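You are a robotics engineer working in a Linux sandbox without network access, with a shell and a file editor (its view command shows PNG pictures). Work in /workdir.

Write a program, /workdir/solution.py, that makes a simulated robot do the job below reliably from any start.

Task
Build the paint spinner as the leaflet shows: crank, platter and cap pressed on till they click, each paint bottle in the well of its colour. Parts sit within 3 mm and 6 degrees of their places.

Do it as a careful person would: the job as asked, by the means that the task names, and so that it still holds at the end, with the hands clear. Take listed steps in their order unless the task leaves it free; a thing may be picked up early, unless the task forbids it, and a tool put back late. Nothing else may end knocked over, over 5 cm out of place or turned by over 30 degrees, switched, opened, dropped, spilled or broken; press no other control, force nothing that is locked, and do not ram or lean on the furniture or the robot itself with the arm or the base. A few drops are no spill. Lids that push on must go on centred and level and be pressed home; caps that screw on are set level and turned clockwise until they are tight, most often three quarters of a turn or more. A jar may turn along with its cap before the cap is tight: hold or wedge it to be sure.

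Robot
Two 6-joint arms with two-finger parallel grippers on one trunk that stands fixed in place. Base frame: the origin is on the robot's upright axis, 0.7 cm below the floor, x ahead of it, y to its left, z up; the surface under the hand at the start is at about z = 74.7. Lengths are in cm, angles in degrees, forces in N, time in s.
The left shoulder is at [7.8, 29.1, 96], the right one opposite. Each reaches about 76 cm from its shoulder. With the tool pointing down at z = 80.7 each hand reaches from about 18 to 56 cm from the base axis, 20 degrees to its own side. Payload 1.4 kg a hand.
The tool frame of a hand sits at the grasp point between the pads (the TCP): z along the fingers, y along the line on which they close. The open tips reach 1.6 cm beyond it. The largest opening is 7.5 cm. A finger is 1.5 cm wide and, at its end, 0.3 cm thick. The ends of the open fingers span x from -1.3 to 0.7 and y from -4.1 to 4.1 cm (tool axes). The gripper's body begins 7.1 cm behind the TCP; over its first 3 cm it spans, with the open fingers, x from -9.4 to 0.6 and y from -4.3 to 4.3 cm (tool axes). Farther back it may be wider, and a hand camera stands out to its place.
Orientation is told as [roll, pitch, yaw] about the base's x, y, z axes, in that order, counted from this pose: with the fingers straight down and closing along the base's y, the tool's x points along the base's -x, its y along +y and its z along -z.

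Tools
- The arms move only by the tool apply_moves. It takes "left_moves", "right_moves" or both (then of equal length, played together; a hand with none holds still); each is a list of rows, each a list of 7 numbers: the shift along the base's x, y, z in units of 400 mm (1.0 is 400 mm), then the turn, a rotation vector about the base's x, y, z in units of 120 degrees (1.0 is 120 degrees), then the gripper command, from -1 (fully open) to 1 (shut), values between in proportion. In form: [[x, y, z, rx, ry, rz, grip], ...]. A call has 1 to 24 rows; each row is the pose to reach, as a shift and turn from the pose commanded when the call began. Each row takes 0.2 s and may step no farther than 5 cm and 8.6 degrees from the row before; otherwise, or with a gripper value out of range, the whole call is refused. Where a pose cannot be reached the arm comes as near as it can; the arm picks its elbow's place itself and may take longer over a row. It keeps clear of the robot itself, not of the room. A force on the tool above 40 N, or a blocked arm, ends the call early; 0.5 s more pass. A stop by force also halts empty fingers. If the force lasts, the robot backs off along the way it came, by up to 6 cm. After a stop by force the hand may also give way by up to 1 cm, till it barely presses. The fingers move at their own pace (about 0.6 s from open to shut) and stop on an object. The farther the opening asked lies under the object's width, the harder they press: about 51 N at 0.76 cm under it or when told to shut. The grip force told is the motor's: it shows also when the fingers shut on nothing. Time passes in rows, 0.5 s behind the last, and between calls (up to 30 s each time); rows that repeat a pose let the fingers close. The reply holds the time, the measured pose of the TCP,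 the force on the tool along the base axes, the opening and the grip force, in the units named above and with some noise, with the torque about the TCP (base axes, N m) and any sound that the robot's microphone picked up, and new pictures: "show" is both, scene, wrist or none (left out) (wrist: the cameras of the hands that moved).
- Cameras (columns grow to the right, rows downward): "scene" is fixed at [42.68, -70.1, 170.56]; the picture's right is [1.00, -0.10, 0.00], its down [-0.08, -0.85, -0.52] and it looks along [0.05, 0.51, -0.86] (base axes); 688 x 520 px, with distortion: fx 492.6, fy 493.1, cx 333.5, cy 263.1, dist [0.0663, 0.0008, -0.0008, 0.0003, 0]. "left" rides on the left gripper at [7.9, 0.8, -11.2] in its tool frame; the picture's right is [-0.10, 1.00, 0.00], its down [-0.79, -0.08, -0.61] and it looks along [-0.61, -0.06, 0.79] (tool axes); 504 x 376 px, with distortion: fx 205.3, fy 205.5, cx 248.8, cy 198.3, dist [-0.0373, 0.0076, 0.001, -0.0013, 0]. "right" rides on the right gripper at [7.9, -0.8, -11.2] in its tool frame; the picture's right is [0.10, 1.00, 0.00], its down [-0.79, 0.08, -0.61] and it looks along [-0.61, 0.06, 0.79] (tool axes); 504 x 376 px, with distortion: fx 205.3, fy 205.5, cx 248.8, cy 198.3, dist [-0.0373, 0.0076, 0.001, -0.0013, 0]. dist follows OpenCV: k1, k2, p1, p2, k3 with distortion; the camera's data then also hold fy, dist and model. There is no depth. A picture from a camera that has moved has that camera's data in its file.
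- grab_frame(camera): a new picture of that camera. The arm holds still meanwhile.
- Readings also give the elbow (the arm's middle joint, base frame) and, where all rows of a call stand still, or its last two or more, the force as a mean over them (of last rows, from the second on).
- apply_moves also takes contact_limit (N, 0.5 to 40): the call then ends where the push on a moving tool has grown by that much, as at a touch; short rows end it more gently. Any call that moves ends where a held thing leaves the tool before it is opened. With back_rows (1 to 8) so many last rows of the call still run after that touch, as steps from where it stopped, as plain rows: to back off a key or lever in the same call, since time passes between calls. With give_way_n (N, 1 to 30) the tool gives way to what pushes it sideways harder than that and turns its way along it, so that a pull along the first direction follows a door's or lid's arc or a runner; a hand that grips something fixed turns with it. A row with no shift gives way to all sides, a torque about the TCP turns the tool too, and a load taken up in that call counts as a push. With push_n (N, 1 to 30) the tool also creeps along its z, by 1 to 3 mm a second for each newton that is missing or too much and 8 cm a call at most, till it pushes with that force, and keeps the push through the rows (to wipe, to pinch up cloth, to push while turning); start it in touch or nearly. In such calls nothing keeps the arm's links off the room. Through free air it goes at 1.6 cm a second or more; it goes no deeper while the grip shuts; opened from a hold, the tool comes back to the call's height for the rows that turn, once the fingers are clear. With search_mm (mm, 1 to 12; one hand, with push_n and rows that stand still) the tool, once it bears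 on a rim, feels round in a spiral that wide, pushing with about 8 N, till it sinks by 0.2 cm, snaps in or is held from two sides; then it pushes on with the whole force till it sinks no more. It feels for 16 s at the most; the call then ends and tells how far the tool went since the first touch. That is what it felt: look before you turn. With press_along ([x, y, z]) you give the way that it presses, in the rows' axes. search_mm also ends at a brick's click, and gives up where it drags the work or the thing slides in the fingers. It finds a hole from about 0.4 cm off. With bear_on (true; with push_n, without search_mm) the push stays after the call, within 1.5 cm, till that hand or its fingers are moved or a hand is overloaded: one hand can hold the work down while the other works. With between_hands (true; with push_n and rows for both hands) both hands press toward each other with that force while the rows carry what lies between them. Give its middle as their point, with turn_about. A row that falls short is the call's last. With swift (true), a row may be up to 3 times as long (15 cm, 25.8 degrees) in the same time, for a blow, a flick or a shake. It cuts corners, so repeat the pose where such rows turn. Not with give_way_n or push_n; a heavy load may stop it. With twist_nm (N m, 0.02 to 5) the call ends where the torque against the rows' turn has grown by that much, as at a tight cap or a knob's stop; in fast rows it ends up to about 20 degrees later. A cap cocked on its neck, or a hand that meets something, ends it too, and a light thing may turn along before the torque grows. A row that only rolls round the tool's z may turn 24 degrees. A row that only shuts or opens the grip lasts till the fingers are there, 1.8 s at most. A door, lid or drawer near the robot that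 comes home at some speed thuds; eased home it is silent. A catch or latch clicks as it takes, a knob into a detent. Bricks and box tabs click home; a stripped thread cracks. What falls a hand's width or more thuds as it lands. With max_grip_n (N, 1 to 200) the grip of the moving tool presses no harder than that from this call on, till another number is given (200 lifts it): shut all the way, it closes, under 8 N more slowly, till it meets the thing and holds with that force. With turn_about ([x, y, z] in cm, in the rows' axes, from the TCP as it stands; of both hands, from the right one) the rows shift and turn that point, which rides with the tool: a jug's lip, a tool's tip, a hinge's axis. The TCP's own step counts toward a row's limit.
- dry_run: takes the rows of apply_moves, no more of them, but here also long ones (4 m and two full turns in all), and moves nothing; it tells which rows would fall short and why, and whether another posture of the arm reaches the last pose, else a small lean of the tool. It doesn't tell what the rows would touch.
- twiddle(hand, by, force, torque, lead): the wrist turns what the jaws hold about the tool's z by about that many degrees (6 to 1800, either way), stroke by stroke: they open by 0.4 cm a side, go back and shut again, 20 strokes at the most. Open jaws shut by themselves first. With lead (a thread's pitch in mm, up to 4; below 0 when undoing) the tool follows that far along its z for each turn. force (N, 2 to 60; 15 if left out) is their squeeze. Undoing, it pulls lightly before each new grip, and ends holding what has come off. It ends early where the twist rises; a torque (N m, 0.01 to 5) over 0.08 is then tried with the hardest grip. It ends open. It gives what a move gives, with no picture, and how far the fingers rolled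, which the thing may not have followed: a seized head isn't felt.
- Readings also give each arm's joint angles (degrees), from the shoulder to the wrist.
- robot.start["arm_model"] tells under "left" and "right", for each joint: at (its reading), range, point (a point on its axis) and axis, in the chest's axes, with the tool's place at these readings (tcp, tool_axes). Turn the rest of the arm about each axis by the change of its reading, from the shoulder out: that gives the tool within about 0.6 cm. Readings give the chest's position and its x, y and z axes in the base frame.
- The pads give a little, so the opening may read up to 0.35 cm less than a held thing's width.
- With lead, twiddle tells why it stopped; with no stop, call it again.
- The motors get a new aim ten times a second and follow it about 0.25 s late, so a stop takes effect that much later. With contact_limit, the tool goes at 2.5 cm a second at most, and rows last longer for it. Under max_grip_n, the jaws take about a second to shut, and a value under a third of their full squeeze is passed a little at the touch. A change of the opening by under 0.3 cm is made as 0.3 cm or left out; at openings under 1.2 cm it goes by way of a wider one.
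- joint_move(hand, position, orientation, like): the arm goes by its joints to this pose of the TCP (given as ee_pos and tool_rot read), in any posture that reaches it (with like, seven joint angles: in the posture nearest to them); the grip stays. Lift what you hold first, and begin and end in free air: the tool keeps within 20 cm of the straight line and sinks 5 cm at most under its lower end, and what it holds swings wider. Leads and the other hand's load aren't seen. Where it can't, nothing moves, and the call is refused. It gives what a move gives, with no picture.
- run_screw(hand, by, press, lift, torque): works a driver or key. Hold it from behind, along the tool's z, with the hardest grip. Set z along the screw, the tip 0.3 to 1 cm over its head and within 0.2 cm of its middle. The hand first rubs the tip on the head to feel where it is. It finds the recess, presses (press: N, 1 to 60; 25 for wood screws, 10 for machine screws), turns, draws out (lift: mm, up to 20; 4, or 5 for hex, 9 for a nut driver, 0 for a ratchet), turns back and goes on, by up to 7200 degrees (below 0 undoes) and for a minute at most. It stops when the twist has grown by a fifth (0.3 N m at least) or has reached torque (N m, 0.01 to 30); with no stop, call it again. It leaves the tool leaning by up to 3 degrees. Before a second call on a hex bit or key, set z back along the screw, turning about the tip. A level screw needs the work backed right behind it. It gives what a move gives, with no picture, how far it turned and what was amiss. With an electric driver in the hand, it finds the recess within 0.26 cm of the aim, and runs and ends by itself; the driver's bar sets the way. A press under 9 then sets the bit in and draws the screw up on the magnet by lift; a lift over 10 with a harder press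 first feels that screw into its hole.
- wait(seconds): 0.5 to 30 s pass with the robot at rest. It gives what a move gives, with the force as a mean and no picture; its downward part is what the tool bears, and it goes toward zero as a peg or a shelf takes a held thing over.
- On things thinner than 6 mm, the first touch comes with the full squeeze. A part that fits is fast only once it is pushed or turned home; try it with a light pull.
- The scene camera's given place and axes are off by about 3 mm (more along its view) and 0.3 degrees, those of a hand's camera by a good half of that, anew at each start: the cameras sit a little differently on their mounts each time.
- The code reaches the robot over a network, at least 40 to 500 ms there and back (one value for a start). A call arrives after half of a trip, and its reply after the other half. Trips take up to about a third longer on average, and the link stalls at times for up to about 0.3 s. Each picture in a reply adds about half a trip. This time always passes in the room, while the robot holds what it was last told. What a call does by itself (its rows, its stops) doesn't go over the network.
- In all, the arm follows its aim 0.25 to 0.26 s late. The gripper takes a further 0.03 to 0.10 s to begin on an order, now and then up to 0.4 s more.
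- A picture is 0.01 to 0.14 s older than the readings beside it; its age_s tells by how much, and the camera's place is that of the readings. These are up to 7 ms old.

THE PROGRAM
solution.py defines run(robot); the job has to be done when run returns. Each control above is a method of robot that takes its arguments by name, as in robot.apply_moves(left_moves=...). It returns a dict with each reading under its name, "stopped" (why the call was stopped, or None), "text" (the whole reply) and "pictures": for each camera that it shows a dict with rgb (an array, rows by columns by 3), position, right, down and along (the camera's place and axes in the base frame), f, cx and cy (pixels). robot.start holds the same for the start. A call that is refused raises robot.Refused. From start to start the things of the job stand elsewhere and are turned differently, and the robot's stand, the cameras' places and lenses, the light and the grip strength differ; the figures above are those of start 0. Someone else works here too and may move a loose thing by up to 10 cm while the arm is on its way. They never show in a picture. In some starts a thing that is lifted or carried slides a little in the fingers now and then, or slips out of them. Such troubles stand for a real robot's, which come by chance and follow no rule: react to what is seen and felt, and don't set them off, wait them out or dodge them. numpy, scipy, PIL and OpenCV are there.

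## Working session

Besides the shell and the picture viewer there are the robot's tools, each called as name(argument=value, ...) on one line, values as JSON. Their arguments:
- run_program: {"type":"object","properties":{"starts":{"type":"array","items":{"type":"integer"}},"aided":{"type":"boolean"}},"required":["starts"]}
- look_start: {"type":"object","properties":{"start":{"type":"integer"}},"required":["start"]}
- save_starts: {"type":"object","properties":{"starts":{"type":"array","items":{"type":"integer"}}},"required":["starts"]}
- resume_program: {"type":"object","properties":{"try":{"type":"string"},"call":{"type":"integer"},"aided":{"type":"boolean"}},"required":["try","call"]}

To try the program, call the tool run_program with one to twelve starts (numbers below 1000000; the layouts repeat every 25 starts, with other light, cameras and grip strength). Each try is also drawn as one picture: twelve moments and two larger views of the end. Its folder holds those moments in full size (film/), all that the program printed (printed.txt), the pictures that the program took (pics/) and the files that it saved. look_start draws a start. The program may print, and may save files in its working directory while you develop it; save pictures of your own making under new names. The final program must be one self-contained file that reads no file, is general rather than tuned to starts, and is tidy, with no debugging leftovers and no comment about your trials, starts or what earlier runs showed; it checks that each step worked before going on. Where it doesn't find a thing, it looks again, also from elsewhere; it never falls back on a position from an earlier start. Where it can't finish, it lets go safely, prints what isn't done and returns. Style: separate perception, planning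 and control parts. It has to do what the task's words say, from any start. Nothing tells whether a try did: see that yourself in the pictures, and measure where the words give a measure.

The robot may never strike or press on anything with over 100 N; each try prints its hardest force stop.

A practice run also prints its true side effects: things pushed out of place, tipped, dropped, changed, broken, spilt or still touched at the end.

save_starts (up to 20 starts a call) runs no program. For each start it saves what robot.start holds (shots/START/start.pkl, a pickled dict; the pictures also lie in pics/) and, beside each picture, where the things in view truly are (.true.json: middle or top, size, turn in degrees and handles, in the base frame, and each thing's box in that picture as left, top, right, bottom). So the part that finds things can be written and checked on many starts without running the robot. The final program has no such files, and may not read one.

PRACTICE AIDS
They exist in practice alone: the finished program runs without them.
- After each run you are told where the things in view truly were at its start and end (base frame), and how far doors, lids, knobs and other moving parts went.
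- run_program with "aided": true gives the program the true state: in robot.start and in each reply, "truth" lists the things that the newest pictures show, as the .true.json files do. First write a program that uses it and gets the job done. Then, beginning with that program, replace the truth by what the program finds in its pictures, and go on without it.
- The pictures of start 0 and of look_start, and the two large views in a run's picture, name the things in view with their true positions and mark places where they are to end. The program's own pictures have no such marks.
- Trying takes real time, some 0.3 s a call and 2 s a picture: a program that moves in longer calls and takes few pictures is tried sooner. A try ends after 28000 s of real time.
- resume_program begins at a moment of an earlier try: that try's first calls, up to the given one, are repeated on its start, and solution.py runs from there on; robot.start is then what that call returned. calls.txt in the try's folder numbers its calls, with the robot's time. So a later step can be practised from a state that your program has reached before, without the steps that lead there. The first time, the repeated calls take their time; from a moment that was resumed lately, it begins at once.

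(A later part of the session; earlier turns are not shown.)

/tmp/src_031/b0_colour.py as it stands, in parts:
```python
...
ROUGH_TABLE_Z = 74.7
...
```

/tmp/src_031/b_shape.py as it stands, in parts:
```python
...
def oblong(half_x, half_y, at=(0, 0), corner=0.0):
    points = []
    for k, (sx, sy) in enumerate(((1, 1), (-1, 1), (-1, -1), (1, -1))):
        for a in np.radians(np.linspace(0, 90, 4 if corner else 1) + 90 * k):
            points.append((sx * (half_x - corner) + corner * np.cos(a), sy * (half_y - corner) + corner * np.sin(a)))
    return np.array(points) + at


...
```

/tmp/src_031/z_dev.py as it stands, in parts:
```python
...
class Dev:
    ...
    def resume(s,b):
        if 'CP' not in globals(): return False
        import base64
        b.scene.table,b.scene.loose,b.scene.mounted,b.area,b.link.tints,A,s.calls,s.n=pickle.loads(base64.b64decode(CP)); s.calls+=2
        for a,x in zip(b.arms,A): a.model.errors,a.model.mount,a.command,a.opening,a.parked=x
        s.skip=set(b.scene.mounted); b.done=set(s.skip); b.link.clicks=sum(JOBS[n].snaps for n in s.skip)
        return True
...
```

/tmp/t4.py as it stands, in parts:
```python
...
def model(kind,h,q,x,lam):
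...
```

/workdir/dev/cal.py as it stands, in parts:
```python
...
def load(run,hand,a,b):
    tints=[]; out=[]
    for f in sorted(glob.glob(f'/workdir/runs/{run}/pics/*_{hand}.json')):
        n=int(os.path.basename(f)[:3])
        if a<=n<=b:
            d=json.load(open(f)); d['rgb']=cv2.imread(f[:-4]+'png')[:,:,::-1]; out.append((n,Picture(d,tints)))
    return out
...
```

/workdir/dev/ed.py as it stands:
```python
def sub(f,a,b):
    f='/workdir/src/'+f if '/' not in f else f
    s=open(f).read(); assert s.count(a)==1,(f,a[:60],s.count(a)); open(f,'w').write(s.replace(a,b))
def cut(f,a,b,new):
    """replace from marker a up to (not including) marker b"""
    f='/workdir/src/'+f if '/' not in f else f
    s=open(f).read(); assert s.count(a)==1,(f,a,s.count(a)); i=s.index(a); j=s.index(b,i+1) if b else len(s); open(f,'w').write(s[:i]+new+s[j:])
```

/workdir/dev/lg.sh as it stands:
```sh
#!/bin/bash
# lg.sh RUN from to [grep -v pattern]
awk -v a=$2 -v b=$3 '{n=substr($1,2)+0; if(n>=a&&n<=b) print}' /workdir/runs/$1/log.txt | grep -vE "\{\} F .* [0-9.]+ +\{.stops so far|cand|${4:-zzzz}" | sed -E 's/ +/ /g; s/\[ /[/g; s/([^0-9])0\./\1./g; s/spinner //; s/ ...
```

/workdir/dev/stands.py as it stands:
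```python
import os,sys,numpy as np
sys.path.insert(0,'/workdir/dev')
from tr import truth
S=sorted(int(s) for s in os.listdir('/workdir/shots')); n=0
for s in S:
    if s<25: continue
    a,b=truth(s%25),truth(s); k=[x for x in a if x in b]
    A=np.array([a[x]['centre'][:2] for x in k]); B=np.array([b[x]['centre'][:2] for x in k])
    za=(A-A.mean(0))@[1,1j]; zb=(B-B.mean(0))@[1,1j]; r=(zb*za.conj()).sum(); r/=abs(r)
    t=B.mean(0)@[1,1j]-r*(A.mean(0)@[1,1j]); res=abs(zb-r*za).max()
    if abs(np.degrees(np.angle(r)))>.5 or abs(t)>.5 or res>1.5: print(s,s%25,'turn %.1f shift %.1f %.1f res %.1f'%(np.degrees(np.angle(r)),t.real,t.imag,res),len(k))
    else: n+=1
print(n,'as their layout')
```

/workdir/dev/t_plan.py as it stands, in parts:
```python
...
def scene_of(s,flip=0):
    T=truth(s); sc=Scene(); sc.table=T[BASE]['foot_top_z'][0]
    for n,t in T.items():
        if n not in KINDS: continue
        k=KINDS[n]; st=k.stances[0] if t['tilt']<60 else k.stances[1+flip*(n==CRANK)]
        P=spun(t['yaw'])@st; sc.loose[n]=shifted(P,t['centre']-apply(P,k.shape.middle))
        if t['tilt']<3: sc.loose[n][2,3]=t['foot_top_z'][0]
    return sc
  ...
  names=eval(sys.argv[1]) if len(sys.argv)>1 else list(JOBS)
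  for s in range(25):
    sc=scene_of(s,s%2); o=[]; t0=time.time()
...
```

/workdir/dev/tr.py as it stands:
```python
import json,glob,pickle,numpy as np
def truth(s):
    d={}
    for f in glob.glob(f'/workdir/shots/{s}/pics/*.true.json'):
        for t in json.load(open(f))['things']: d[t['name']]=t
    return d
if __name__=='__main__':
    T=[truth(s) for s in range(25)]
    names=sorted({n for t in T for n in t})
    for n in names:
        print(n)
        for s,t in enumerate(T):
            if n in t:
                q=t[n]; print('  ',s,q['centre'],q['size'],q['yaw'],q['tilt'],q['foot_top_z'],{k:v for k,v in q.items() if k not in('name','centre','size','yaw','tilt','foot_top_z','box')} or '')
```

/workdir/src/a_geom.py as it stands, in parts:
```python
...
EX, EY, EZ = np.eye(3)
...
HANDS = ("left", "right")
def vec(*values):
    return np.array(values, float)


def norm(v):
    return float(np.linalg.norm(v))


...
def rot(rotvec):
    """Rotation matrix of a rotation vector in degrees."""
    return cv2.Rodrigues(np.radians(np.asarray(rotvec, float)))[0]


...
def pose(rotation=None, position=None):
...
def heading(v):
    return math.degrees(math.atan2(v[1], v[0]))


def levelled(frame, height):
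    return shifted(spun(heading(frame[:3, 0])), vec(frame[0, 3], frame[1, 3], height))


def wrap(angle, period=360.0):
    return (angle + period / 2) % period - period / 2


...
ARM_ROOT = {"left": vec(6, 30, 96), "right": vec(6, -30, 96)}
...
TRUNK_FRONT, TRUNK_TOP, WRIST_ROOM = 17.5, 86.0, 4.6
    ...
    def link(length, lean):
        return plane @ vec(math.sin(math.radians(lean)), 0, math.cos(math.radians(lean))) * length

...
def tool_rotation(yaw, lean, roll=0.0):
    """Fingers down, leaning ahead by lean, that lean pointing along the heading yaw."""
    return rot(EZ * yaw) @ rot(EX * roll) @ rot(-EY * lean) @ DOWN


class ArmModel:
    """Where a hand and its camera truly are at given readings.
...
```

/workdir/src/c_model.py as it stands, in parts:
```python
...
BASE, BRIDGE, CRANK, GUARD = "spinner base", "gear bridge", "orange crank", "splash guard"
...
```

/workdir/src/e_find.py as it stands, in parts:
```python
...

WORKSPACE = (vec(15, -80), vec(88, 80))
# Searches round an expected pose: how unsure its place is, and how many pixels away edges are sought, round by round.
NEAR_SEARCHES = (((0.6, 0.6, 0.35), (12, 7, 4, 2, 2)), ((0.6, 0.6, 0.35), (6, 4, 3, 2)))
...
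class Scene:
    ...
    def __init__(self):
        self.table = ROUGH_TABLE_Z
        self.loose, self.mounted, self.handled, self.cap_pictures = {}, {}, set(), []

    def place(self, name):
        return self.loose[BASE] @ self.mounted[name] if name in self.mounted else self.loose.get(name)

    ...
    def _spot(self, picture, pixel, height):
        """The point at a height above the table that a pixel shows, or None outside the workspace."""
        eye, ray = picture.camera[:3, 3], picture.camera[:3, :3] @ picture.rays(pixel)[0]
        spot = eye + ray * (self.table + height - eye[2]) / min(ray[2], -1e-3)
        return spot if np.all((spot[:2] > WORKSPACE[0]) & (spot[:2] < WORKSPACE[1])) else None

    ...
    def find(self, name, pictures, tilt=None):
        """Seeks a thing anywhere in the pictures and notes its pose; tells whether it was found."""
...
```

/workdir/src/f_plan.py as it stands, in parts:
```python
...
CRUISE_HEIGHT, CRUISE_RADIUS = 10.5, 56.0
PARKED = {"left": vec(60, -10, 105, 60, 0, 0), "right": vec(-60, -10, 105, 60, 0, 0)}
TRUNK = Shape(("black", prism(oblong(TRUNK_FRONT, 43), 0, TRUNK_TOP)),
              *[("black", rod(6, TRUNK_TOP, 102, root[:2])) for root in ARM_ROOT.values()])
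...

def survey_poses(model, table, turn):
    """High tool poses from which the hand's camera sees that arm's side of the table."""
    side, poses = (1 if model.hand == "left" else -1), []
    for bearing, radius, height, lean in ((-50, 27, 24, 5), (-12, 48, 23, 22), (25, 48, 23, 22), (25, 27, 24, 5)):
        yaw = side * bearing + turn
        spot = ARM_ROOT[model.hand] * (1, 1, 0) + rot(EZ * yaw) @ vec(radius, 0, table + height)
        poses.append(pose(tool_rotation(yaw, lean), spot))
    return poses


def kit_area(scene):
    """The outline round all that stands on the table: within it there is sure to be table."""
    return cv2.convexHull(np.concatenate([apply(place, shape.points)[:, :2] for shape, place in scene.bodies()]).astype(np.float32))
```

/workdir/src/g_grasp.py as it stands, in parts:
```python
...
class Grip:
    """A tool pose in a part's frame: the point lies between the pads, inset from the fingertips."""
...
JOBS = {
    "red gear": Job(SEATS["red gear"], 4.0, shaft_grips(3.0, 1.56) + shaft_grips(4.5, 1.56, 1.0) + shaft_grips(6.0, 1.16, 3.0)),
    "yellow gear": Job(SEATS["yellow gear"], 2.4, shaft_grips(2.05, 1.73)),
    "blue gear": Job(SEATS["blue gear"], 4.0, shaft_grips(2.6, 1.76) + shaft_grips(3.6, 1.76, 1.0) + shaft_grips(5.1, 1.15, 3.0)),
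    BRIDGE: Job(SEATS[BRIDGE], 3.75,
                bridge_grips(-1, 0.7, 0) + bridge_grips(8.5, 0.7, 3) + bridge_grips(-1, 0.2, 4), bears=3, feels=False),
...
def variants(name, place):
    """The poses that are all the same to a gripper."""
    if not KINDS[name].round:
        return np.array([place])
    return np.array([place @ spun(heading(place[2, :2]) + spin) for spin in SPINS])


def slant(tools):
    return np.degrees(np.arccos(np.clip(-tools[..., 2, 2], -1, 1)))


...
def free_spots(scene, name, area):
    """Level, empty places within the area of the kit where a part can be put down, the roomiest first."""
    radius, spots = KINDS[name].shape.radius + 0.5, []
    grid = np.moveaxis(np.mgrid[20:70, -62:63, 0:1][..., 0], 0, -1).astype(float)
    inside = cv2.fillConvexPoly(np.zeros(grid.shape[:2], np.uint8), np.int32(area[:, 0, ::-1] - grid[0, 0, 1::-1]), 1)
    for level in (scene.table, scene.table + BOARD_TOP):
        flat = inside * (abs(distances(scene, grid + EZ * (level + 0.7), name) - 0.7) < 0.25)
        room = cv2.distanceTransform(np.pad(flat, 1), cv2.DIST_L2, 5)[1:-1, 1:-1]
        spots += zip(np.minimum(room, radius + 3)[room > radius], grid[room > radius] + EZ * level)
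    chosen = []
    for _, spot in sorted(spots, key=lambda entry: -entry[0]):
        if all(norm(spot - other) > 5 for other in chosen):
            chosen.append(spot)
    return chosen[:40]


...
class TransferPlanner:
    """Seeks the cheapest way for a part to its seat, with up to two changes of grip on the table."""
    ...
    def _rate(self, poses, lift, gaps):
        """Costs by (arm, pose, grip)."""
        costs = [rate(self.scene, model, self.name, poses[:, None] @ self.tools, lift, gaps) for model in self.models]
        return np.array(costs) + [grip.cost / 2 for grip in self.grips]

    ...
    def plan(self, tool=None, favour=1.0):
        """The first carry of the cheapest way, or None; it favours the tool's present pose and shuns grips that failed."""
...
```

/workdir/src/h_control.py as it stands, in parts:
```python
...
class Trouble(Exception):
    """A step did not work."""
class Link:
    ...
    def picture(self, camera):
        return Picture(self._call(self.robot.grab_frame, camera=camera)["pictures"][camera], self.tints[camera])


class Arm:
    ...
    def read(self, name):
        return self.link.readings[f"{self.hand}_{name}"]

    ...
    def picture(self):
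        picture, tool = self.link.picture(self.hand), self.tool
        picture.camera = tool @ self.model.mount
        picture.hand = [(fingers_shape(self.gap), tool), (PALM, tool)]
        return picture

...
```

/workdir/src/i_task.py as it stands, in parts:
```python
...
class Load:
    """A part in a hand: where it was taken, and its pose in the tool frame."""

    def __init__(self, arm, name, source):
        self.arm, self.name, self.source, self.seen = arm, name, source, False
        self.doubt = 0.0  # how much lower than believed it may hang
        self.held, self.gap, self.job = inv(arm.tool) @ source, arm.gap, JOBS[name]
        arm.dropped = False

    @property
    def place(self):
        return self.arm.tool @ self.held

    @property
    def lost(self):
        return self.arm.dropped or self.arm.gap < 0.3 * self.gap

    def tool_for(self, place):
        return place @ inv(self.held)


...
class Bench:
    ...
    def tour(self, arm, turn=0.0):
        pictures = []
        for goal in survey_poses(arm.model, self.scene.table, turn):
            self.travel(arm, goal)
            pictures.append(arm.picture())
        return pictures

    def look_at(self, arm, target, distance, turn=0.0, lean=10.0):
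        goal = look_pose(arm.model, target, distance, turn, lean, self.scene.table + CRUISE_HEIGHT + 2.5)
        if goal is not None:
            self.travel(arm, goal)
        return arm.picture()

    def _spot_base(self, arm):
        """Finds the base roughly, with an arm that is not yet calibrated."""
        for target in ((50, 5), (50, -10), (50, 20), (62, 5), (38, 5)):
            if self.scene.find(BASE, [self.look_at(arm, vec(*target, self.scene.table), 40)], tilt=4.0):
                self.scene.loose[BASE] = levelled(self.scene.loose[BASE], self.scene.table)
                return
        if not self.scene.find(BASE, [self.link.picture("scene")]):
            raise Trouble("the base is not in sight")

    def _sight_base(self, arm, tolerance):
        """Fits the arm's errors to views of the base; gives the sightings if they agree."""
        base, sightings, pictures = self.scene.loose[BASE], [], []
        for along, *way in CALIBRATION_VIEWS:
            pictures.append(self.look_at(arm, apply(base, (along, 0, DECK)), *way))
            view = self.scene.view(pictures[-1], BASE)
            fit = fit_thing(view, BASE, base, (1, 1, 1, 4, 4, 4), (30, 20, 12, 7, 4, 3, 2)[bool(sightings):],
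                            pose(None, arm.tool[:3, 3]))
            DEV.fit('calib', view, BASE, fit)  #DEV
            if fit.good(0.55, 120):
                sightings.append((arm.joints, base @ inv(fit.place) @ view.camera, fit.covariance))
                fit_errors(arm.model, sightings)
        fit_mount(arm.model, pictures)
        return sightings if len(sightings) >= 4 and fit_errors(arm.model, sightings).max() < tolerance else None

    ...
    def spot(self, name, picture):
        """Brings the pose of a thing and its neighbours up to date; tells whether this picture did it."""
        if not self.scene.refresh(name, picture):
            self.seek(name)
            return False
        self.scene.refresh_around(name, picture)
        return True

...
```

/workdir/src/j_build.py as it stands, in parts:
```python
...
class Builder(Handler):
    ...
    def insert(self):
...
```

```bash
cd /workdir && python3 dev/stands.py; du -sh shots; df -h . | tail -1
```

```text
141 16 turn -45.0 shift 0.0 0.0 res 0.1 14
166 16 turn 0.0 shift 4.5 5.4 res 0.1 15
216 16 turn 0.0 shift 4.5 5.4 res 0.1 15
241 16 turn -45.0 shift 0.0 0.0 res 0.1 13
266 16 turn 0.0 shift 4.5 5.4 res 0.1 15
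316 16 turn 0.0 shift 4.5 5.4 res 0.1 15
341 16 turn 0.0 shift 4.5 5.4 res 0.1 15
357 7 turn 0.0 shift 4.5 -5.5 res 0.1 15
366 16 turn 0.0 shift 4.5 5.4 res 0.1 15
382 7 turn 0.0 shift 4.5 -5.5 res 0.1 14
416 16 turn -45.0 shift 0.0 0.0 res 0.1 15
441 16 turn -45.0 shift 0.0 0.0 res 0.1 13
466 16 turn -45.0 shift 0.0 0.0 res 0.1 13
491 16 turn -45.0 shift 0.0 0.0 res 0.1 15
500003 3 turn 0.0 shift 1.0 -10.0 res 0.1 15
500016 16 turn -45.0 shift 0.0 0.0 res 0.1 15
184 as their layout
706M	shots
/dev/vda        252G  9.3G   72G  12% /
```

```bash
cd /workdir && python3 - <<'EOF'
import cv2,numpy as np
ims=[cv2.resize(cv2.imread(f'shots/{s}/pics/000_scene.png'),(688,520)) for s in (241,416,491,500016)]
cv2.imwrite('view/v.png',np.vstack([np.hstack(ims[:2]),np.hstack(ims[2:])]))
EOF
dev/lg.sh 044_start141 0 64 '  \. ' 170 | grep -E "calib|errors|cmp"; sed -i 's/for s in range(25):/for s in eval(os.environ.get("S","range(25)")):/' dev/t_plan.py; S="[416,491,166,357,500003]" python3 dev/t_plan.py
```

```text
[7] fit#1 calib base .87 415 at [36.23 -29.19 78.8 ] tilt 5.3
[9] fit#2 calib base .75 356 at [37.86 -27.88 78.05] tilt .5
[11] fit#3 calib base .73 441 at [37.8 -28.01 78.06] tilt .1
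[13] fit#4 calib base .83 433 at [37.68 -28.1 77.71] tilt .2
[15] fit#5 calib base .76 356 at [37.67 -28.07 77.67] tilt .2
[17] fit#6 calib base .72 256 at [37.93 -27.94 77.49] tilt .3
[17] errors left [. .03 .61 4.78 .58 .27 .71 -1.8 1.14 -.01 .08 .1 ] at [35.69 -27.44 78.06] tilt .0
[28] fit#7 calib base .77 383 at [36.08 -24.98 76.41] tilt 2.7
[30] fit#8 calib base .78 338 at [35.69 -27.24 77.98] tilt .4
[32] fit#9 calib base .23 366 at [35.36 -27.63 77.66] tilt .7
[34] fit#10 calib base .88 381 at [35.48 -27.37 78.07] tilt .4
[36] fit#11 calib base .85 435 at [35.63 -27.22 78.02] tilt .4
[38] fit#12 calib base .85 506 at [35.57 -27.46 78.07] tilt .2
[38] errors right [.28 -.79 .2 -.02 -2.3 2.2 -.68 -1.33 1.29 -.04 .01 .02] at [35.69 -27.44 78.06] tilt .0
[63] cmp red gear MISSING
[63] cmp yellow gear at [25.33 -58.32 76.89] tilt 12.0
[63] cmp blue gear at [32.31 -68.65 77.72] tilt .4
[63] cmp gear bridge at [12.14 -49.55 76.15] tilt 2.4
[63] cmp orange crank at [32.77 -10.34 75.52] tilt 86.1
[63] cmp splash guard at [71.44 3.55 77.75] tilt 7.6
[63] cmp black platter at [56.17 -12.92 77.39] tilt 1.8
[63] cmp round card at [47.52 -3.11 78.03] tilt .2
[63] cmp purple cap at [35.44 1.61 76.27] tilt .4
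[63] cmp blue paint bottle MISSING
[63] cmp yellow paint bottle at [23.91 -18.8 78.95] tilt .6
[63] cmp red paint bottle at [18.29 -71.89 78.91] tilt .8
[63] cmp gear board MISSING
[63] cmp bowl board at [56.95 -2.95 77.07] tilt .2
416 r10 0.0     r10 0.1     r10 0.0     r15 3.5     r0v 5.7     NONE        r18 0.1     l73 10.6    r10 0.0     r10 0.0     r10 0.0     r20 0.5     22
491 r10 0.0     r10 0.1     r10 0.0     r15 3.5     r0v 5.6     NONE        r18 0.1     l73 10.6    r10 0.0     r10 0.0     r10 0.0     r20 0.5     23
166 r45 2.8     r40 1.2     r55v 7.5    r15v 3.6    r40 2.9     l16 0.3     l10 0.0     l73 12.2    l10 0.1     r10 0.0     l10 0.1     r35 0.9     2
357 r40 1.6     l18 0.2     r25 0.3     r25 3.8     r40 2.9     l20 0.3     l18 0.2     r73 10.2    l18 0.1     r50 5.0     r10 0.0     r25 0.4     19
500003 l10 0.0     r18 0.4     r10 0.0     r20 0.7     r30 2.0     l16 0.3     l10 0.0     l73 15.4    l18 0.1     r35 0.8     r10 0.0     l0 0.4      2
```

View /workdir/view/v.png

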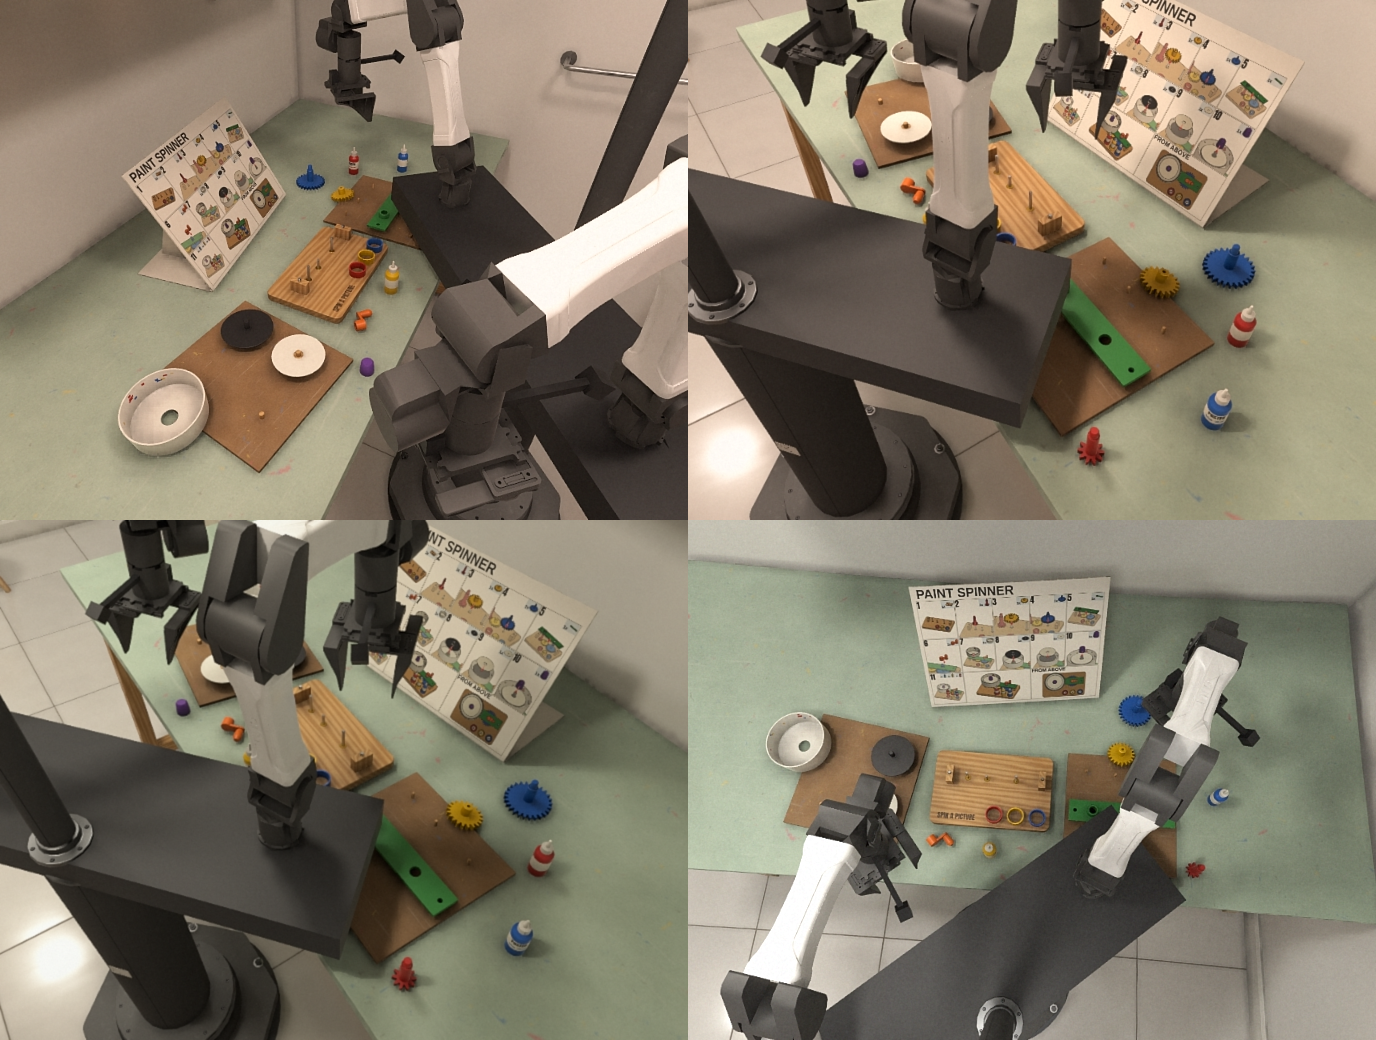

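```bash
cd /workdir && python3 - <<'EOF'
import json,numpy as np,cv2
def ray(s,px):
    d=json.load(open(f'shots/{s}/pics/000_scene.json')); im=cv2.imread(f'shots/{s}/pics/000_scene.png'); px=np.array(px,float)*[im.shape[1]/688,im.shape[0]/520]
    K=np.array([[d['f'],0,d['cx']],[0,d.get('fy',d['f']),d['cy']],[0,0,1]]); n=cv2.undistortPoints(px.reshape(1,1,2),K,np.array(d['dist'],float)).ravel()
    r=np.array(d['right'])*n[0]+np.array(d['down'])*n[1]+np.array(d['along']); return np.array(d['position']),r/np.linalg.norm(r)
def tri(*obs):
    A=np.zeros((3,3));b=np.zeros(3)
    for s,p in obs:
        o,r=ray(s,p); M=np.eye(3)-np.outer(r,r); A+=M;b+=M@o
    return np.linalg.solve(A,b).round(1)
print(tri((416,(382,258)),(500016,(442,280)),(241,(392,177)),(491,(383,280))))
print(tri((416,(331,403)),(500016,(497,379)),(241,(485,166)),(491,(333,417))))
o,r=ray(416,(331,426)); print(o+r*(-42-o[1])/r[1])
print('leaflet',tri((500016,(222,68)),(241,(122,177))),tri((500016,(421,58)),(241,(228,99)),(416,(616,60))),tri((500016,(243,187)),(241,(214,289))),tri((500016,(413,177)),(416,(515,226))))
EOF
grep -n "GUARD" src/c_model.py | head; python3 -c "
import sys; sys.path.insert(0,'dev')
from tr import truth
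print(truth(416)['splash guard']); print(truth(416)['gear bridge'])
for s in range(25): t=truth(s)['splash guard']; print(s,t['centre'],t['tilt'],round(((t['centre'][0]-6)**2+(t['centre'][1]-30)**2)**.5),end=' | ')
"
```

```text
[ 15.4 -44.4  86.8]
[ -7.9 -43.   86.1]
[ -4.61658957 -42.          73.65051812]
leaflet [ 76.4 -34.6  99. ] [ 53.5 -68.9 100. ] [ 63.2 -26.   74.1] [ 39.8 -61.2  76.2]
7:BASE, BRIDGE, CRANK, GUARD = "spinner base", "gear bridge", "orange crank", "splash guard"
12:PARTS = (*GEARS, BRIDGE, CRANK, GUARD, PLATTER, CARD, CAP, *BOTTLES)
28:    **{name: vec(AXLE_X["red"], AXLE_Y, z) for name, z in ((GUARD, 5.55), (PLATTER, 7.35), (CARD, 9.15), (CAP, 9.3))},
108:    GUARD: Kind(guard_shape(), "white", 0),
{'name': 'splash guard', 'centre': [72.0, 5.2, 76.1], 'size': [13.9, 13.9, 4.6], 'yaw': -124.0, 'tilt': 6, 'foot_top_z': [73.0, 79.3]}
{'name': 'gear bridge', 'centre': [14.1, -46.7, 76.1], 'size': [24.4, 5.0, 1.8], 'yaw': -130.0, 'tilt': 0, 'foot_top_z': [75.2, 77.0]}
0 [45.7, 44.9, 77.8] 0 42 | 1 [54.5, 48.8, 77.5] 0 52 | 2 [60.6, 42.7, 77.9] 0 56 | 3 [39.2, 53.5, 77.5] 0 41 | 4 [60.0, 37.1, 76.9] 0 54 | 5 [63.2, 38.6, 77.2] 0 58 | 6 [63.0, 42.4, 76.3] 0 58 | 7 [55.6, 58.5, 77.5] 6 57 | 8 [58.2, 55.9, 77.4] 0 58 | 9 [51.1, 59.8, 77.7] 0 54 | 10 [57.9, 42.0, 76.6] 6 53 | 11 [65.9, 49.3, 76.8] 6 63 | 12 [43.5, 46.5, 76.5] 5 41 | 13 [52.7, 41.2, 76.3] 0 48 | 14 [40.7, 45.5, 78.0] 0 38 | 15 [58.7, 53.7, 77.9] 7 58 | 16 [47.2, 54.6, 77.9] 6 48 | 17 [56.9, 43.6, 77.7] 0 53 | 18 [54.8, 62.0, 76.7] 5 58 | 19 [53.6, 47.1, 76.7] 7 51 | 20 [64.0, 59.4, 76.3] 6 65 | 21 [56.8, 45.3, 77.4] 0 53 | 22 [53.6, 45.8, 76.8] 0 50 | 23 [52.4, 60.2, 77.4] 0 55 | 24 [59.4, 41.7, 77.6] 0 55 | 
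```

```bash
cd /workdir && cat > /tmp/g.py <<'EOF'
src=open('/workdir/dev/t_plan.py').read().split("if __name__")[0]; exec(src)
M=[ArmModel(h,pose(None,[7.9,0,-11.2])) for h in HANDS]
name=GUARD
JOBS[GUARD].grips=[Grip((0, side * 6.7, 3.0), 0.3, lean, 0, -side * 4.4, cost=((lean - 23) / 25) ** 2) for lean in range(0, 76, 5) for side in (1, -1)]
for s in (416,491,500016):
    sc=scene_of(s,0); area=kit_area(sc)
    for n in JOBS:
        if n==name: break
        sc.loose.pop(n,0); sc.mounted[n]=JOBS[n].seat
    P=TransferPlanner(sc,M,name,area); job=JOBS[name]
    print(s,sc.table,len(P.grips),np.round(slant(P.tools)))
    C=P._rate(variants(name,sc.place(name)),3.0,P.openings).min(1); print('take',C[0].round(1))
    C=P._rate(sc.place(BASE)@variants(name,job.seat),job.entry+1,[1.5]*len(P.grips)).min(1); print('seat',C[0].round(1))
    print('spots',[x.round() for x in free_spots(sc,name,area)])
    p=P.plan(); print(p and (p.cost,p.rest))
EOF
python3 /tmp/g.py
```

```text
416 73.2 18 [ 7.  7. 11. 11. 16. 16. 20. 20. 25. 25. 30. 30. 35. 35. 40. 40. 45. 45.]
take [inf inf inf inf inf inf inf inf inf inf inf inf inf inf inf inf inf inf]
seat [inf inf inf inf inf inf inf inf inf inf inf inf 0.6 0.6 0.9 0.9 1.2 1.2]
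spots [array([61., -2., 74.])]
None
491 73.4 18 [ 7.  7. 11. 11. 16. 16. 20. 20. 25. 25. 30. 30. 35. 35. 40. 40. 45. 45.]
take [inf inf inf inf inf inf inf inf inf inf inf inf inf inf inf inf inf inf]
seat [inf inf inf inf inf inf inf inf inf inf inf inf 0.6 0.6 0.9 0.9 1.2 1.2]
spots [array([61., -2., 74.])]
None
500016 73.4 18 [ 7.  7. 11. 11. 16. 16. 20. 20. 25. 25. 30. 30. 35. 35. 40. 40. 45. 45.]
take [inf inf inf inf inf inf inf inf inf inf inf inf inf inf inf inf inf inf]
seat [inf inf inf inf inf inf inf inf inf inf inf inf 0.6 0.6 0.9 0.9 1.2 1.2]
spots [array([61., -2., 74.])]
None
```

```bash
cd /workdir && cat > /tmp/e2.py <<'EOF'
import sys; sys.path.insert(0,'/workdir/dev')
from ed import *
sub('e_find.py','''WORKSPACE = (vec(15, -80), vec(88, 80))
''','''WORKSPACE = (vec(15, -80), vec(88, 80))  # from the robot's axis, across and along the table
''')
sub('e_find.py','''    def place(self, name):''','''    @property
    def facing(self):
        """Roughly, the turn from the robot's axes to the table's; the base lies along the table."""
        bearing = wrap(heading(self.loose[BASE][:3, 1]), 180) if BASE in self.loose else 0
        return rot(EZ * 22.5 * round(bearing / 22.5) * (abs(bearing) > 20))

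    def place(self, name):''')
sub('e_find.py','''        return spot if np.all((spot[:2] > WORKSPACE[0]) & (spot[:2] < WORKSPACE[1])) else None''',
'''        on_table = (spot @ self.facing)[:2]
        return spot if np.all((on_table > WORKSPACE[0]) & (on_table < WORKSPACE[1])) else None''')
cut('f_plan.py','def survey_poses(','def kit_area','''def survey_poses(scene, model, turn):
    """High tool poses from which the hand's camera sees the part of the table on that arm's side."""
    root, poses = ARM_ROOT[model.hand], []
    spots = [scene.facing @ vec(x, side * y, 0) for side in (1, -1) for x, y in SURVEY_SPOTS]
    for outward in [model.outward(spot) for spot in spots if spot[1] * root[1] > 0]:
        yaw, radius = heading(outward) + turn, np.clip(norm(outward), 27, 58)
        lean, height = np.interp(radius, (27, 48, 58), (5, 22, 40)), np.interp(radius, (27, 48), (24, 23))
        poses.append(pose(tool_rotation(yaw, lean), root * (1, 1, 0) + rot(EZ * yaw) @ vec(radius, 0, scene.table + height)))
    return poses


''')
sub('f_plan.py','''PARKED = {''','''SURVEY_SPOTS = ((23.4, 9.3), (53, 20), (49.5, 50.3), (30.5, 41.4))
PARKED = {''')
sub('f_plan.py','oblong(TRUNK_FRONT, 43)','oblong(TRUNK_FRONT - 4, 44, (4, 0))')
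sub('i_task.py','survey_poses(arm.model, self.scene.table, turn)','survey_poses(self.scene, arm.model, turn)')
sub('i_task.py','(62, 5), (38, 5)):','(62, 5), (38, 5), (35, 35), (38, -28)):')
sub('g_grasp.py','np.mgrid[20:70, -62:63, 0:1]','np.mgrid[-10:70, -70:71, 0:1]')
sub('g_grasp.py','''               [Grip((0, side * 6.7, 3.0), 0.3, lean, 0, -side * 4.4, cost=((lean - 23) / 25) ** 2)
                for lean in range(0, 56, 5) for side in (1, -1)], bears''','''               [Grip((0, side * 6.7, 3.0 if lean < 50 else 3.8), 0.3, lean, 0, -side * 4.4, cost=((lean - 23) / 25) ** 2)
                for lean in range(0, 66, 5) for side in (1, -1)], bears''')
EOF
python3 /tmp/e2.py && ./mk.sh && S="[416,491,500016,0,1,5,6,9,13,15,19,22]" python3 dev/t_plan.py
```

```text
416 r10 0.0     r10 0.1     r10 0.0     r15 3.5     r0v 5.7     l50 3.4     r18 0.1     l73 10.6    r10 0.0     r10 0.0     r10 0.0     r20 0.5     34
491 r10 0.0     r10 0.1     r10 0.0     r15 3.5     r0v 5.7     l50 3.4     r18 0.1     l73 10.6    r10 0.0     r10 0.0     r10 0.0     r20 0.5     35
500016 r10 0.0     r10 0.1     r10 0.0     r15 3.5     r0v 5.7     l50 3.4     r18 0.1     l73 10.6    r10 0.0     r10 0.0     r10 0.0     r20 0.5     35
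 0 r65v 11.0   r35 0.9     r50 5.4     r20 4.3     r0v 5.5     l16 0.3     l18 0.1     r73 13.6    l18 0.1     r10 0.0     r18 0.1     r25 0.4     45
 1 r30 0.5     r25 0.4     r18 0.1     r25 1.0     r0v 5.3     l16 0.3     l35 0.8     l74 16.7    l10 0.0     r10 0.0     r10 0.0     r25 0.4     33
 5 r18 0.1     r30 0.6     r25 0.3     r15 0.5     r42 6.1     l20 0.3     l18 0.1     r73 10.7    l18 0.2     r10 0.0     r50 2.4     r25 0.4     37
 6 r25 0.4     NONE        r10 0.0     r25 0.9     r0v 6.3     l20 0.3     l18 0.1     r73 10.7    l18 0.1     r30 0.5     r18 0.1     r25 0.4     34
 9 l55v 8.8    r18v 3.1    r40 1.2     r25v 4.0    l30 3.0     l16 0.3     l10 0.0     l73 11.2    l10 0.0     r18 0.1     l10 0.1     l25 0.7     15
13 r55v 7.3    r18 0.3     r10 0.0     r20 0.7     r40 2.8     l16 0.3     l25 0.3     l73 11.7    l18 0.2     r18 0.1     r20v 9.0    r45 2.7     27
15 r37v 22.6   r25 0.6     r18 0.2     r30 1.1     r35 2.2     l20 0.3     l10 0.0     r73 10.9    l49 9.5     r10 0.0     r10 0.0     r45 2.8     29
19 r25 0.3     r25 0.4     r10 0.0     r20 0.6     r20v 5.6    l16 0.3     l10 0.0     l73 11.8    l35 1.2     r10 0.0     r10 0.0     r25 0.4     34
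22 l18 0.1     r30 0.6     r18 0.1     r30 2.2     r10 4.4     l16 0.3     l18 0.1     r73 10.5    l18 0.2     r22v 10.1   r25 0.3     r35 0.9     45
```

```bash
cd /workdir && cat > /tmp/e3.py <<'EOF'
import sys; sys.path.insert(0,'/workdir/dev')
from ed import *
cut('e_find.py','''    @property
    def facing''','    def place(self','''    def lay_out(self):
        """Sets the base, as first found, level, and takes from it which way the table runs if the robot stands askew."""
        self.loose[BASE] = levelled(self.loose[BASE], self.table)
        bearing = wrap(heading(self.loose[BASE][:3, 1]), 180)
        self.facing = rot(EZ * bearing * (abs(bearing) > 18))

''')
sub('e_find.py','''        self.table = ROUGH_TABLE_Z
''','''        self.table, self.facing = ROUGH_TABLE_Z, np.eye(3)
''')
cut('i_task.py','''        for target in ((50, 5), (50, -10)''','    def _sight_base','''        targets = ((50, 5), (50, -10), (50, 20), (62, 5), (38, 5), (35, 35), (38, -28))
        pictures = (self.look_at(arm, vec(*target, self.scene.table), 40) for target in targets)
        if not any(self.scene.find(BASE, [picture], tilt=4.0) for picture in pictures) \\
                and not self.scene.find(BASE, [self.link.picture("scene")]):
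            raise Trouble("the base is not in sight")
        self.scene.lay_out()

''')
sub('z_dev.py',"s.skip=set(b.scene.mounted);","k=b.scene.loose[BASE]; b.scene.lay_out(); b.scene.loose[BASE]=k; s.skip=set(b.scene.mounted);")
EOF
python3 /tmp/e3.py && ./mk.sh && dev/lg.sh 044_start103 0 470 zzz 200 | grep -iE "above|40 N|blocked" | head; python3 dev/fs.py 043 64:155,64:157,64:164,64:167 2 0.6
```

```text
(no output)
```

View /workdir/view/v.png

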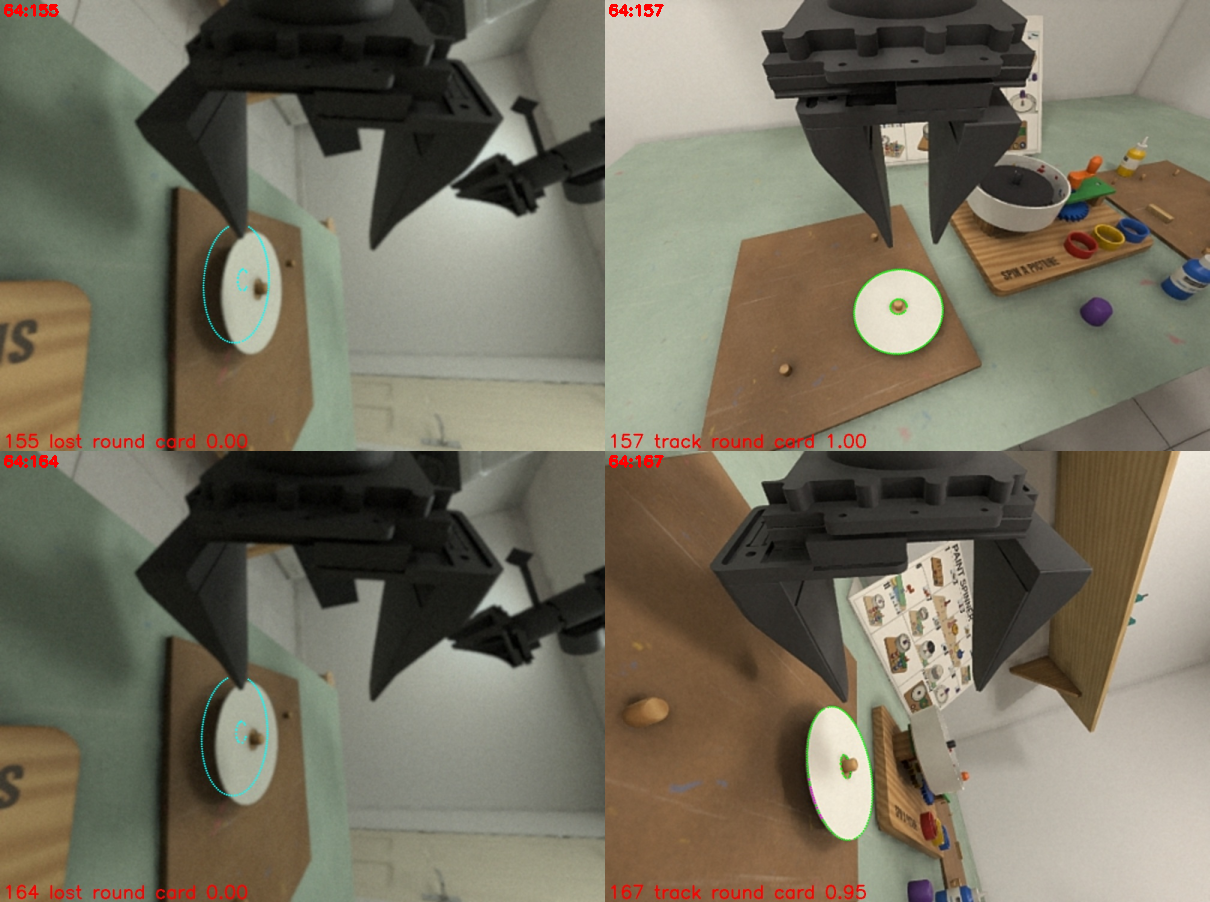

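run_program(starts=[141,241,166,357,500003])

```text
start 141: the program ran to its end; ended at 1046 s after 593 calls; force stops 0; side effects: none; picture: runs/055_start141/film.png
truly, at the start (base frame, cm): spinner base middle [36.4, -25.6, 76.4], turned -130.0 degrees; yellow gear middle [25.9, -56.2, 75.4], turned 172.0 degrees; blue gear middle [32.8, -66.4, 76.2], turned -31.0 degrees; gear bridge middle [14.1, -46.7, 76.2], turned -130.0 degrees; splash guard middle [72.0, 5.2, 76.3], turned -124.0 degrees; round card middle [48.4, -1.2, 76.4], turned -139.0 degrees; red paint bottle middle [19.0, -69.1, 77.5], turned 137.0 degrees; yellow paint bottle middle [24.7, -17.0, 77.5], turned -51.0 degrees; blue paint bottle middle [4.3, -67.1, 77.5], turned -92.0 degrees; orange crank middle [33.3, -8.9, 74.3], turned -85.0 degrees; black platter middle [57.0, -11.0, 75.9], turned -139.0 degrees; purple cap middle [36.2, 3.0, 74.7], turned 171.0 degrees; gear board middle [14.5, -47.0, 74.5], turned -130.0 degrees; bowl board middle [57.5, -1.2, 75.3], turned -139.0 degrees
truly, at the end (base frame, cm): spinner base middle [36.4, -25.6, 76.4], turned -130.0 degrees; red gear middle [42.1, -22.6, 78.7], turned 64.0 degrees; yellow gear middle [39.2, -26.1, 76.8], turned 151.0 degrees; blue gear middle [34.8, -31.4, 78.3], turned 15.0 degrees; gear bridge middle [14.1, -46.7, 76.2], turned -130.0 degrees; splash guard middle [72.0, 5.2, 76.3], turned -124.0 degrees; round card middle [48.4, -1.2, 76.4], turned -139.0 degrees; red paint bottle middle [19.0, -69.1, 77.5], turned 137.0 degrees; yellow paint bottle middle [24.7, -17.0, 77.5], turned -51.0 degrees; blue paint bottle middle [4.3, -67.1, 77.5], turned -92.0 degrees; orange crank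 middle [33.3, -8.9, 74.3], turned -85.0 degrees; black platter middle [57.0, -11.0, 75.9], turned -139.0 degrees; purple cap middle [36.2, 3.0, 74.7], turned 171.0 degrees; gear board middle [14.5, -47.0, 74.5], turned -130.0 degrees
Stopped: the gear bridge is not in sight.
Not done: gear bridge, orange crank, splash guard, black platter, round card, purple cap, blue paint bottle, yellow paint bottle, red paint bottle.

start 241: the program ran to its end; ended at 874 s after 506 calls; force stops 0; side effects: none; picture: runs/055_start241/film.png
truly, at the start (base frame, cm): spinner base middle [36.4, -25.6, 76.0], turned -130.0 degrees; yellow gear middle [25.9, -56.2, 75.0], turned 172.0 degrees; blue gear middle [32.8, -66.4, 75.9], turned -31.0 degrees; gear bridge middle [14.1, -46.7, 75.9], turned -130.0 degrees; splash guard middle [72.0, 5.2, 75.9], turned -124.0 degrees; round card middle [48.4, -1.2, 76.1], turned -139.0 degrees; red paint bottle middle [19.0, -69.1, 77.2], turned 137.0 degrees; yellow paint bottle middle [24.7, -17.0, 77.2], turned -51.0 degrees; blue paint bottle middle [4.3, -67.1, 77.2], turned -92.0 degrees; orange crank middle [33.3, -8.9, 74.0], turned -85.0 degrees; black platter middle [57.0, -11.0, 75.6], turned -139.0 degrees; purple cap middle [36.2, 3.0, 74.3], turned 171.0 degrees; gear board middle [14.5, -47.0, 74.1], turned -130.0 degrees
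truly, at the end (base frame, cm): spinner base middle [36.4, -25.6, 76.0], turned -130.0 degrees; red gear middle [42.1, -22.5, 78.4], turned 64.0 degrees; yellow gear middle [39.2, -26.0, 76.4], turned -100.0 degrees; blue gear middle [34.7, -31.4, 78.0], turned 27.0 degrees; gear bridge middle [14.1, -46.7, 75.9], turned -130.0 degrees; splash guard middle [72.0, 5.2, 75.9], turned -124.0 degrees; round card middle [48.4, -1.2, 76.1], turned -139.0 degrees; red paint bottle middle [19.0, -69.1, 77.2], turned 137.0 degrees; yellow paint bottle middle [24.7, -17.0, 77.2], turned -51.0 degrees; blue paint bottle middle [4.3, -67.1, 77.2], turned -92.0 degrees; orange crank middle [33.3, -8.9, 74.0], turned -85.0 degrees; black platter middle [57.0, -11.0, 75.6], turned -139.0 degrees; purple cap middle [36.2, 3.0, 74.3], turned 171.0 degrees; gear board middle [14.5, -47.0, 74.1], turned -130.0 degrees
Stopped: the gear bridge is not in sight.
Not done: gear bridge, orange crank, splash guard, black platter, round card, purple cap, blue paint bottle, yellow paint bottle, red paint bottle.

start 166: the program ran to its end; ended at 857 s after 537 calls; force stops 0; side effects: none; picture: runs/055_start166/film.png
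truly, at the start (base frame, cm): spinner base middle [48.3, 13.1, 77.7], turned -85.0 degrees; red gear middle [37.7, -35.4, 78.0], turned 3.0 degrees; yellow gear middle [62.6, -16.0, 76.7], turned -143.0 degrees; blue gear middle [74.7, -18.3, 77.6], turned 14.0 degrees; gear bridge middle [47.6, -17.6, 77.6], turned -85.0 degrees; splash guard middle [51.8, 60.1, 77.6], turned -79.0 degrees; round card middle [39.6, 38.8, 77.8], turned -94.0 degrees; red paint bottle middle [66.9, -30.0, 78.9], turned -178.0 degrees; yellow paint bottle middle [34.0, 10.9, 78.9], turned -6.0 degrees; blue paint bottle middle [55.0, -39.0, 78.9], turned -47.0 degrees; orange crank middle [34.4, 22.7, 75.7], turned -40.0 degrees; black platter middle [52.6, 38.0, 77.3], turned -94.0 degrees; purple cap middle [28.0, 33.2, 76.0], turned -144.0 degrees; gear board middle [48.1, -17.6, 75.8], turned -85.0 degrees; bowl board middle [46.0, 45.2, 76.7], turned -94.0 degrees
truly, at the end (base frame, cm): spinner base middle [48.3, 13.1, 77.7], turned -85.0 degrees; blue gear middle [51.3, 7.8, 79.7], turned -57.0 degrees; gear bridge middle [50.8, 12.5, 80.6], turned -85.0 degrees; splash guard middle [50.2, 19.2, 82.6], turned -124.0 degrees; round card middle [50.3, 19.2, 83.9], turned -119.0 degrees; red paint bottle middle [42.3, 11.6, 80.9], turned -161.0 degrees; yellow paint bottle middle [42.7, 6.6, 80.9], turned -52.0 degrees; blue paint bottle middle [43.2, 1.5, 80.9], turned 5.0 degrees; orange crank middle [51.4, 6.5, 83.5], turned -85.0 degrees; black platter middle [50.3, 19.3, 84.0], turned -121.0 degrees; purple cap middle [50.3, 19.3, 85.4], turned 144.0 degrees; bowl board middle [46.0, 45.2, 76.7], turned -94.0 degrees
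The paint spinner is built.

start 357: the program ran to its end; ended at 1044 s after 553 calls; force stops 0; side effects: none; picture: runs/055_start357/film.png
truly, at the start (base frame, cm): spinner base middle [51.7, 6.2, 76.6], turned -99.0 degrees; red gear middle [65.0, -4.0, 76.8], turned 165.0 degrees; yellow gear middle [36.1, 6.3, 74.9], turned -160.0 degrees; blue gear middle [47.1, -47.2, 76.4], turned -39.0 degrees; gear bridge middle [45.0, -23.9, 76.4], turned -96.0 degrees; splash guard middle [60.1, 53.1, 76.5], turned -110.0 degrees; round card middle [42.5, 35.1, 76.6], turned -105.0 degrees; red paint bottle middle [31.5, -26.6, 78.5], turned 169.0 degrees; yellow paint bottle middle [54.6, -27.9, 78.5], turned 115.0 degrees; blue paint bottle middle [73.6, -39.0, 77.7], turned 161.0 degrees; orange crank middle [52.1, -16.5, 75.3], turned 63.0 degrees; black platter middle [61.0, 30.3, 76.1], turned -58.0 degrees; purple cap middle [36.2, 47.1, 75.3], turned -52.0 degrees; bowl board middle [50.0, 40.2, 75.5], turned -105.0 degrees; gear board middle [45.5, -24.0, 74.7], turned -96.0 degrees
truly, at the end (base frame, cm): spinner base middle [51.7, 6.2, 76.6], turned -99.0 degrees; yellow gear middle [54.4, 7.2, 77.0], turned -7.0 degrees; blue gear middle [53.4, 0.4, 78.5], turned 164.0 degrees; gear bridge middle [54.1, 5.0, 79.4], turned -99.0 degrees; splash guard middle [55.1, 11.7, 81.4], turned 153.0 degrees; round card middle [55.1, 11.7, 82.8], turned -147.0 degrees; red paint bottle middle [45.5, 6.1, 79.7], turned 171.0 degrees; yellow paint bottle middle [44.7, 1.1, 79.7], turned 159.0 degrees; blue paint bottle middle [43.9, -3.7, 79.7], turned -164.0 degrees; orange crank middle [53.2, -0.9, 82.3], turned -97.0 degrees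; black platter middle [55.1, 11.7, 82.8], turned -73.0 degrees; purple cap middle [55.1, 11.7, 84.2], turned -156.0 degrees; bowl board middle [50.0, 40.2, 75.5], turned -105.0 degrees
The paint spinner is built.

start 500003: the program ran to its end; ended at 982 s after 477 calls; force stops 0; side effects: none; picture: runs/055_start500003/film.png
truly, at the start (base frame, cm): spinner base middle [46.4, -0.7, 78.0], turned -85.0 degrees; red gear middle [32.5, -8.0, 78.2], turned -6.0 degrees; yellow gear middle [57.5, -26.3, 77.0], turned 58.0 degrees; blue gear middle [52.6, -37.5, 78.6], turned -84.0 degrees; gear bridge middle [42.9, -31.0, 77.8], turned -84.0 degrees; splash guard middle [40.2, 43.5, 78.0], turned 8.0 degrees; round card middle [30.7, 23.2, 78.0], turned -82.0 degrees; red paint bottle middle [25.0, -8.2, 79.1], turned -80.0 degrees; yellow paint bottle middle [43.3, -48.6, 79.1], turned -137.0 degrees; blue paint bottle middle [65.9, -37.9, 79.1], turned 133.0 degrees; orange crank middle [28.3, -28.7, 76.3], turned -171.0 degrees; black platter middle [43.6, 25.0, 77.5], turned -82.0 degrees; purple cap middle [60.2, 29.5, 76.3], turned 31.0 degrees; bowl board middle [35.7, 30.8, 76.9], turned -82.0 degrees; gear board middle [43.4, -30.9, 76.1], turned -84.0 degrees
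truly, at the end (base frame, cm): spinner base middle [46.4, -0.7, 78.0], turned -85.0 degrees; blue gear middle [49.3, -5.9, 79.9], turned 125.0 degrees; gear bridge middle [49.0, -1.2, 80.8], turned -85.0 degrees; splash guard middle [48.3, 5.6, 82.8], turned -54.0 degrees; round card middle [48.3, 5.5, 84.2], turned -50.0 degrees; red paint bottle middle [40.3, -2.1, 81.1], turned -93.0 degrees; yellow paint bottle middle [40.7, -7.2, 81.1], turned -43.0 degrees; blue paint bottle middle [41.2, -12.1, 81.1], turned 164.0 degrees; orange crank middle [49.4, -7.2, 83.7], turned -85.0 degrees; black platter middle [48.3, 5.5, 84.2], turned -113.0 degrees; purple cap middle [48.3, 5.5, 85.6], turned 31.0 degrees; bowl board middle [35.7, 30.8, 76.9], turned -82.0 degrees; gear board middle [43.4, -31.0, 76.1], turned -85.0 degrees
The paint spinner is built.
```

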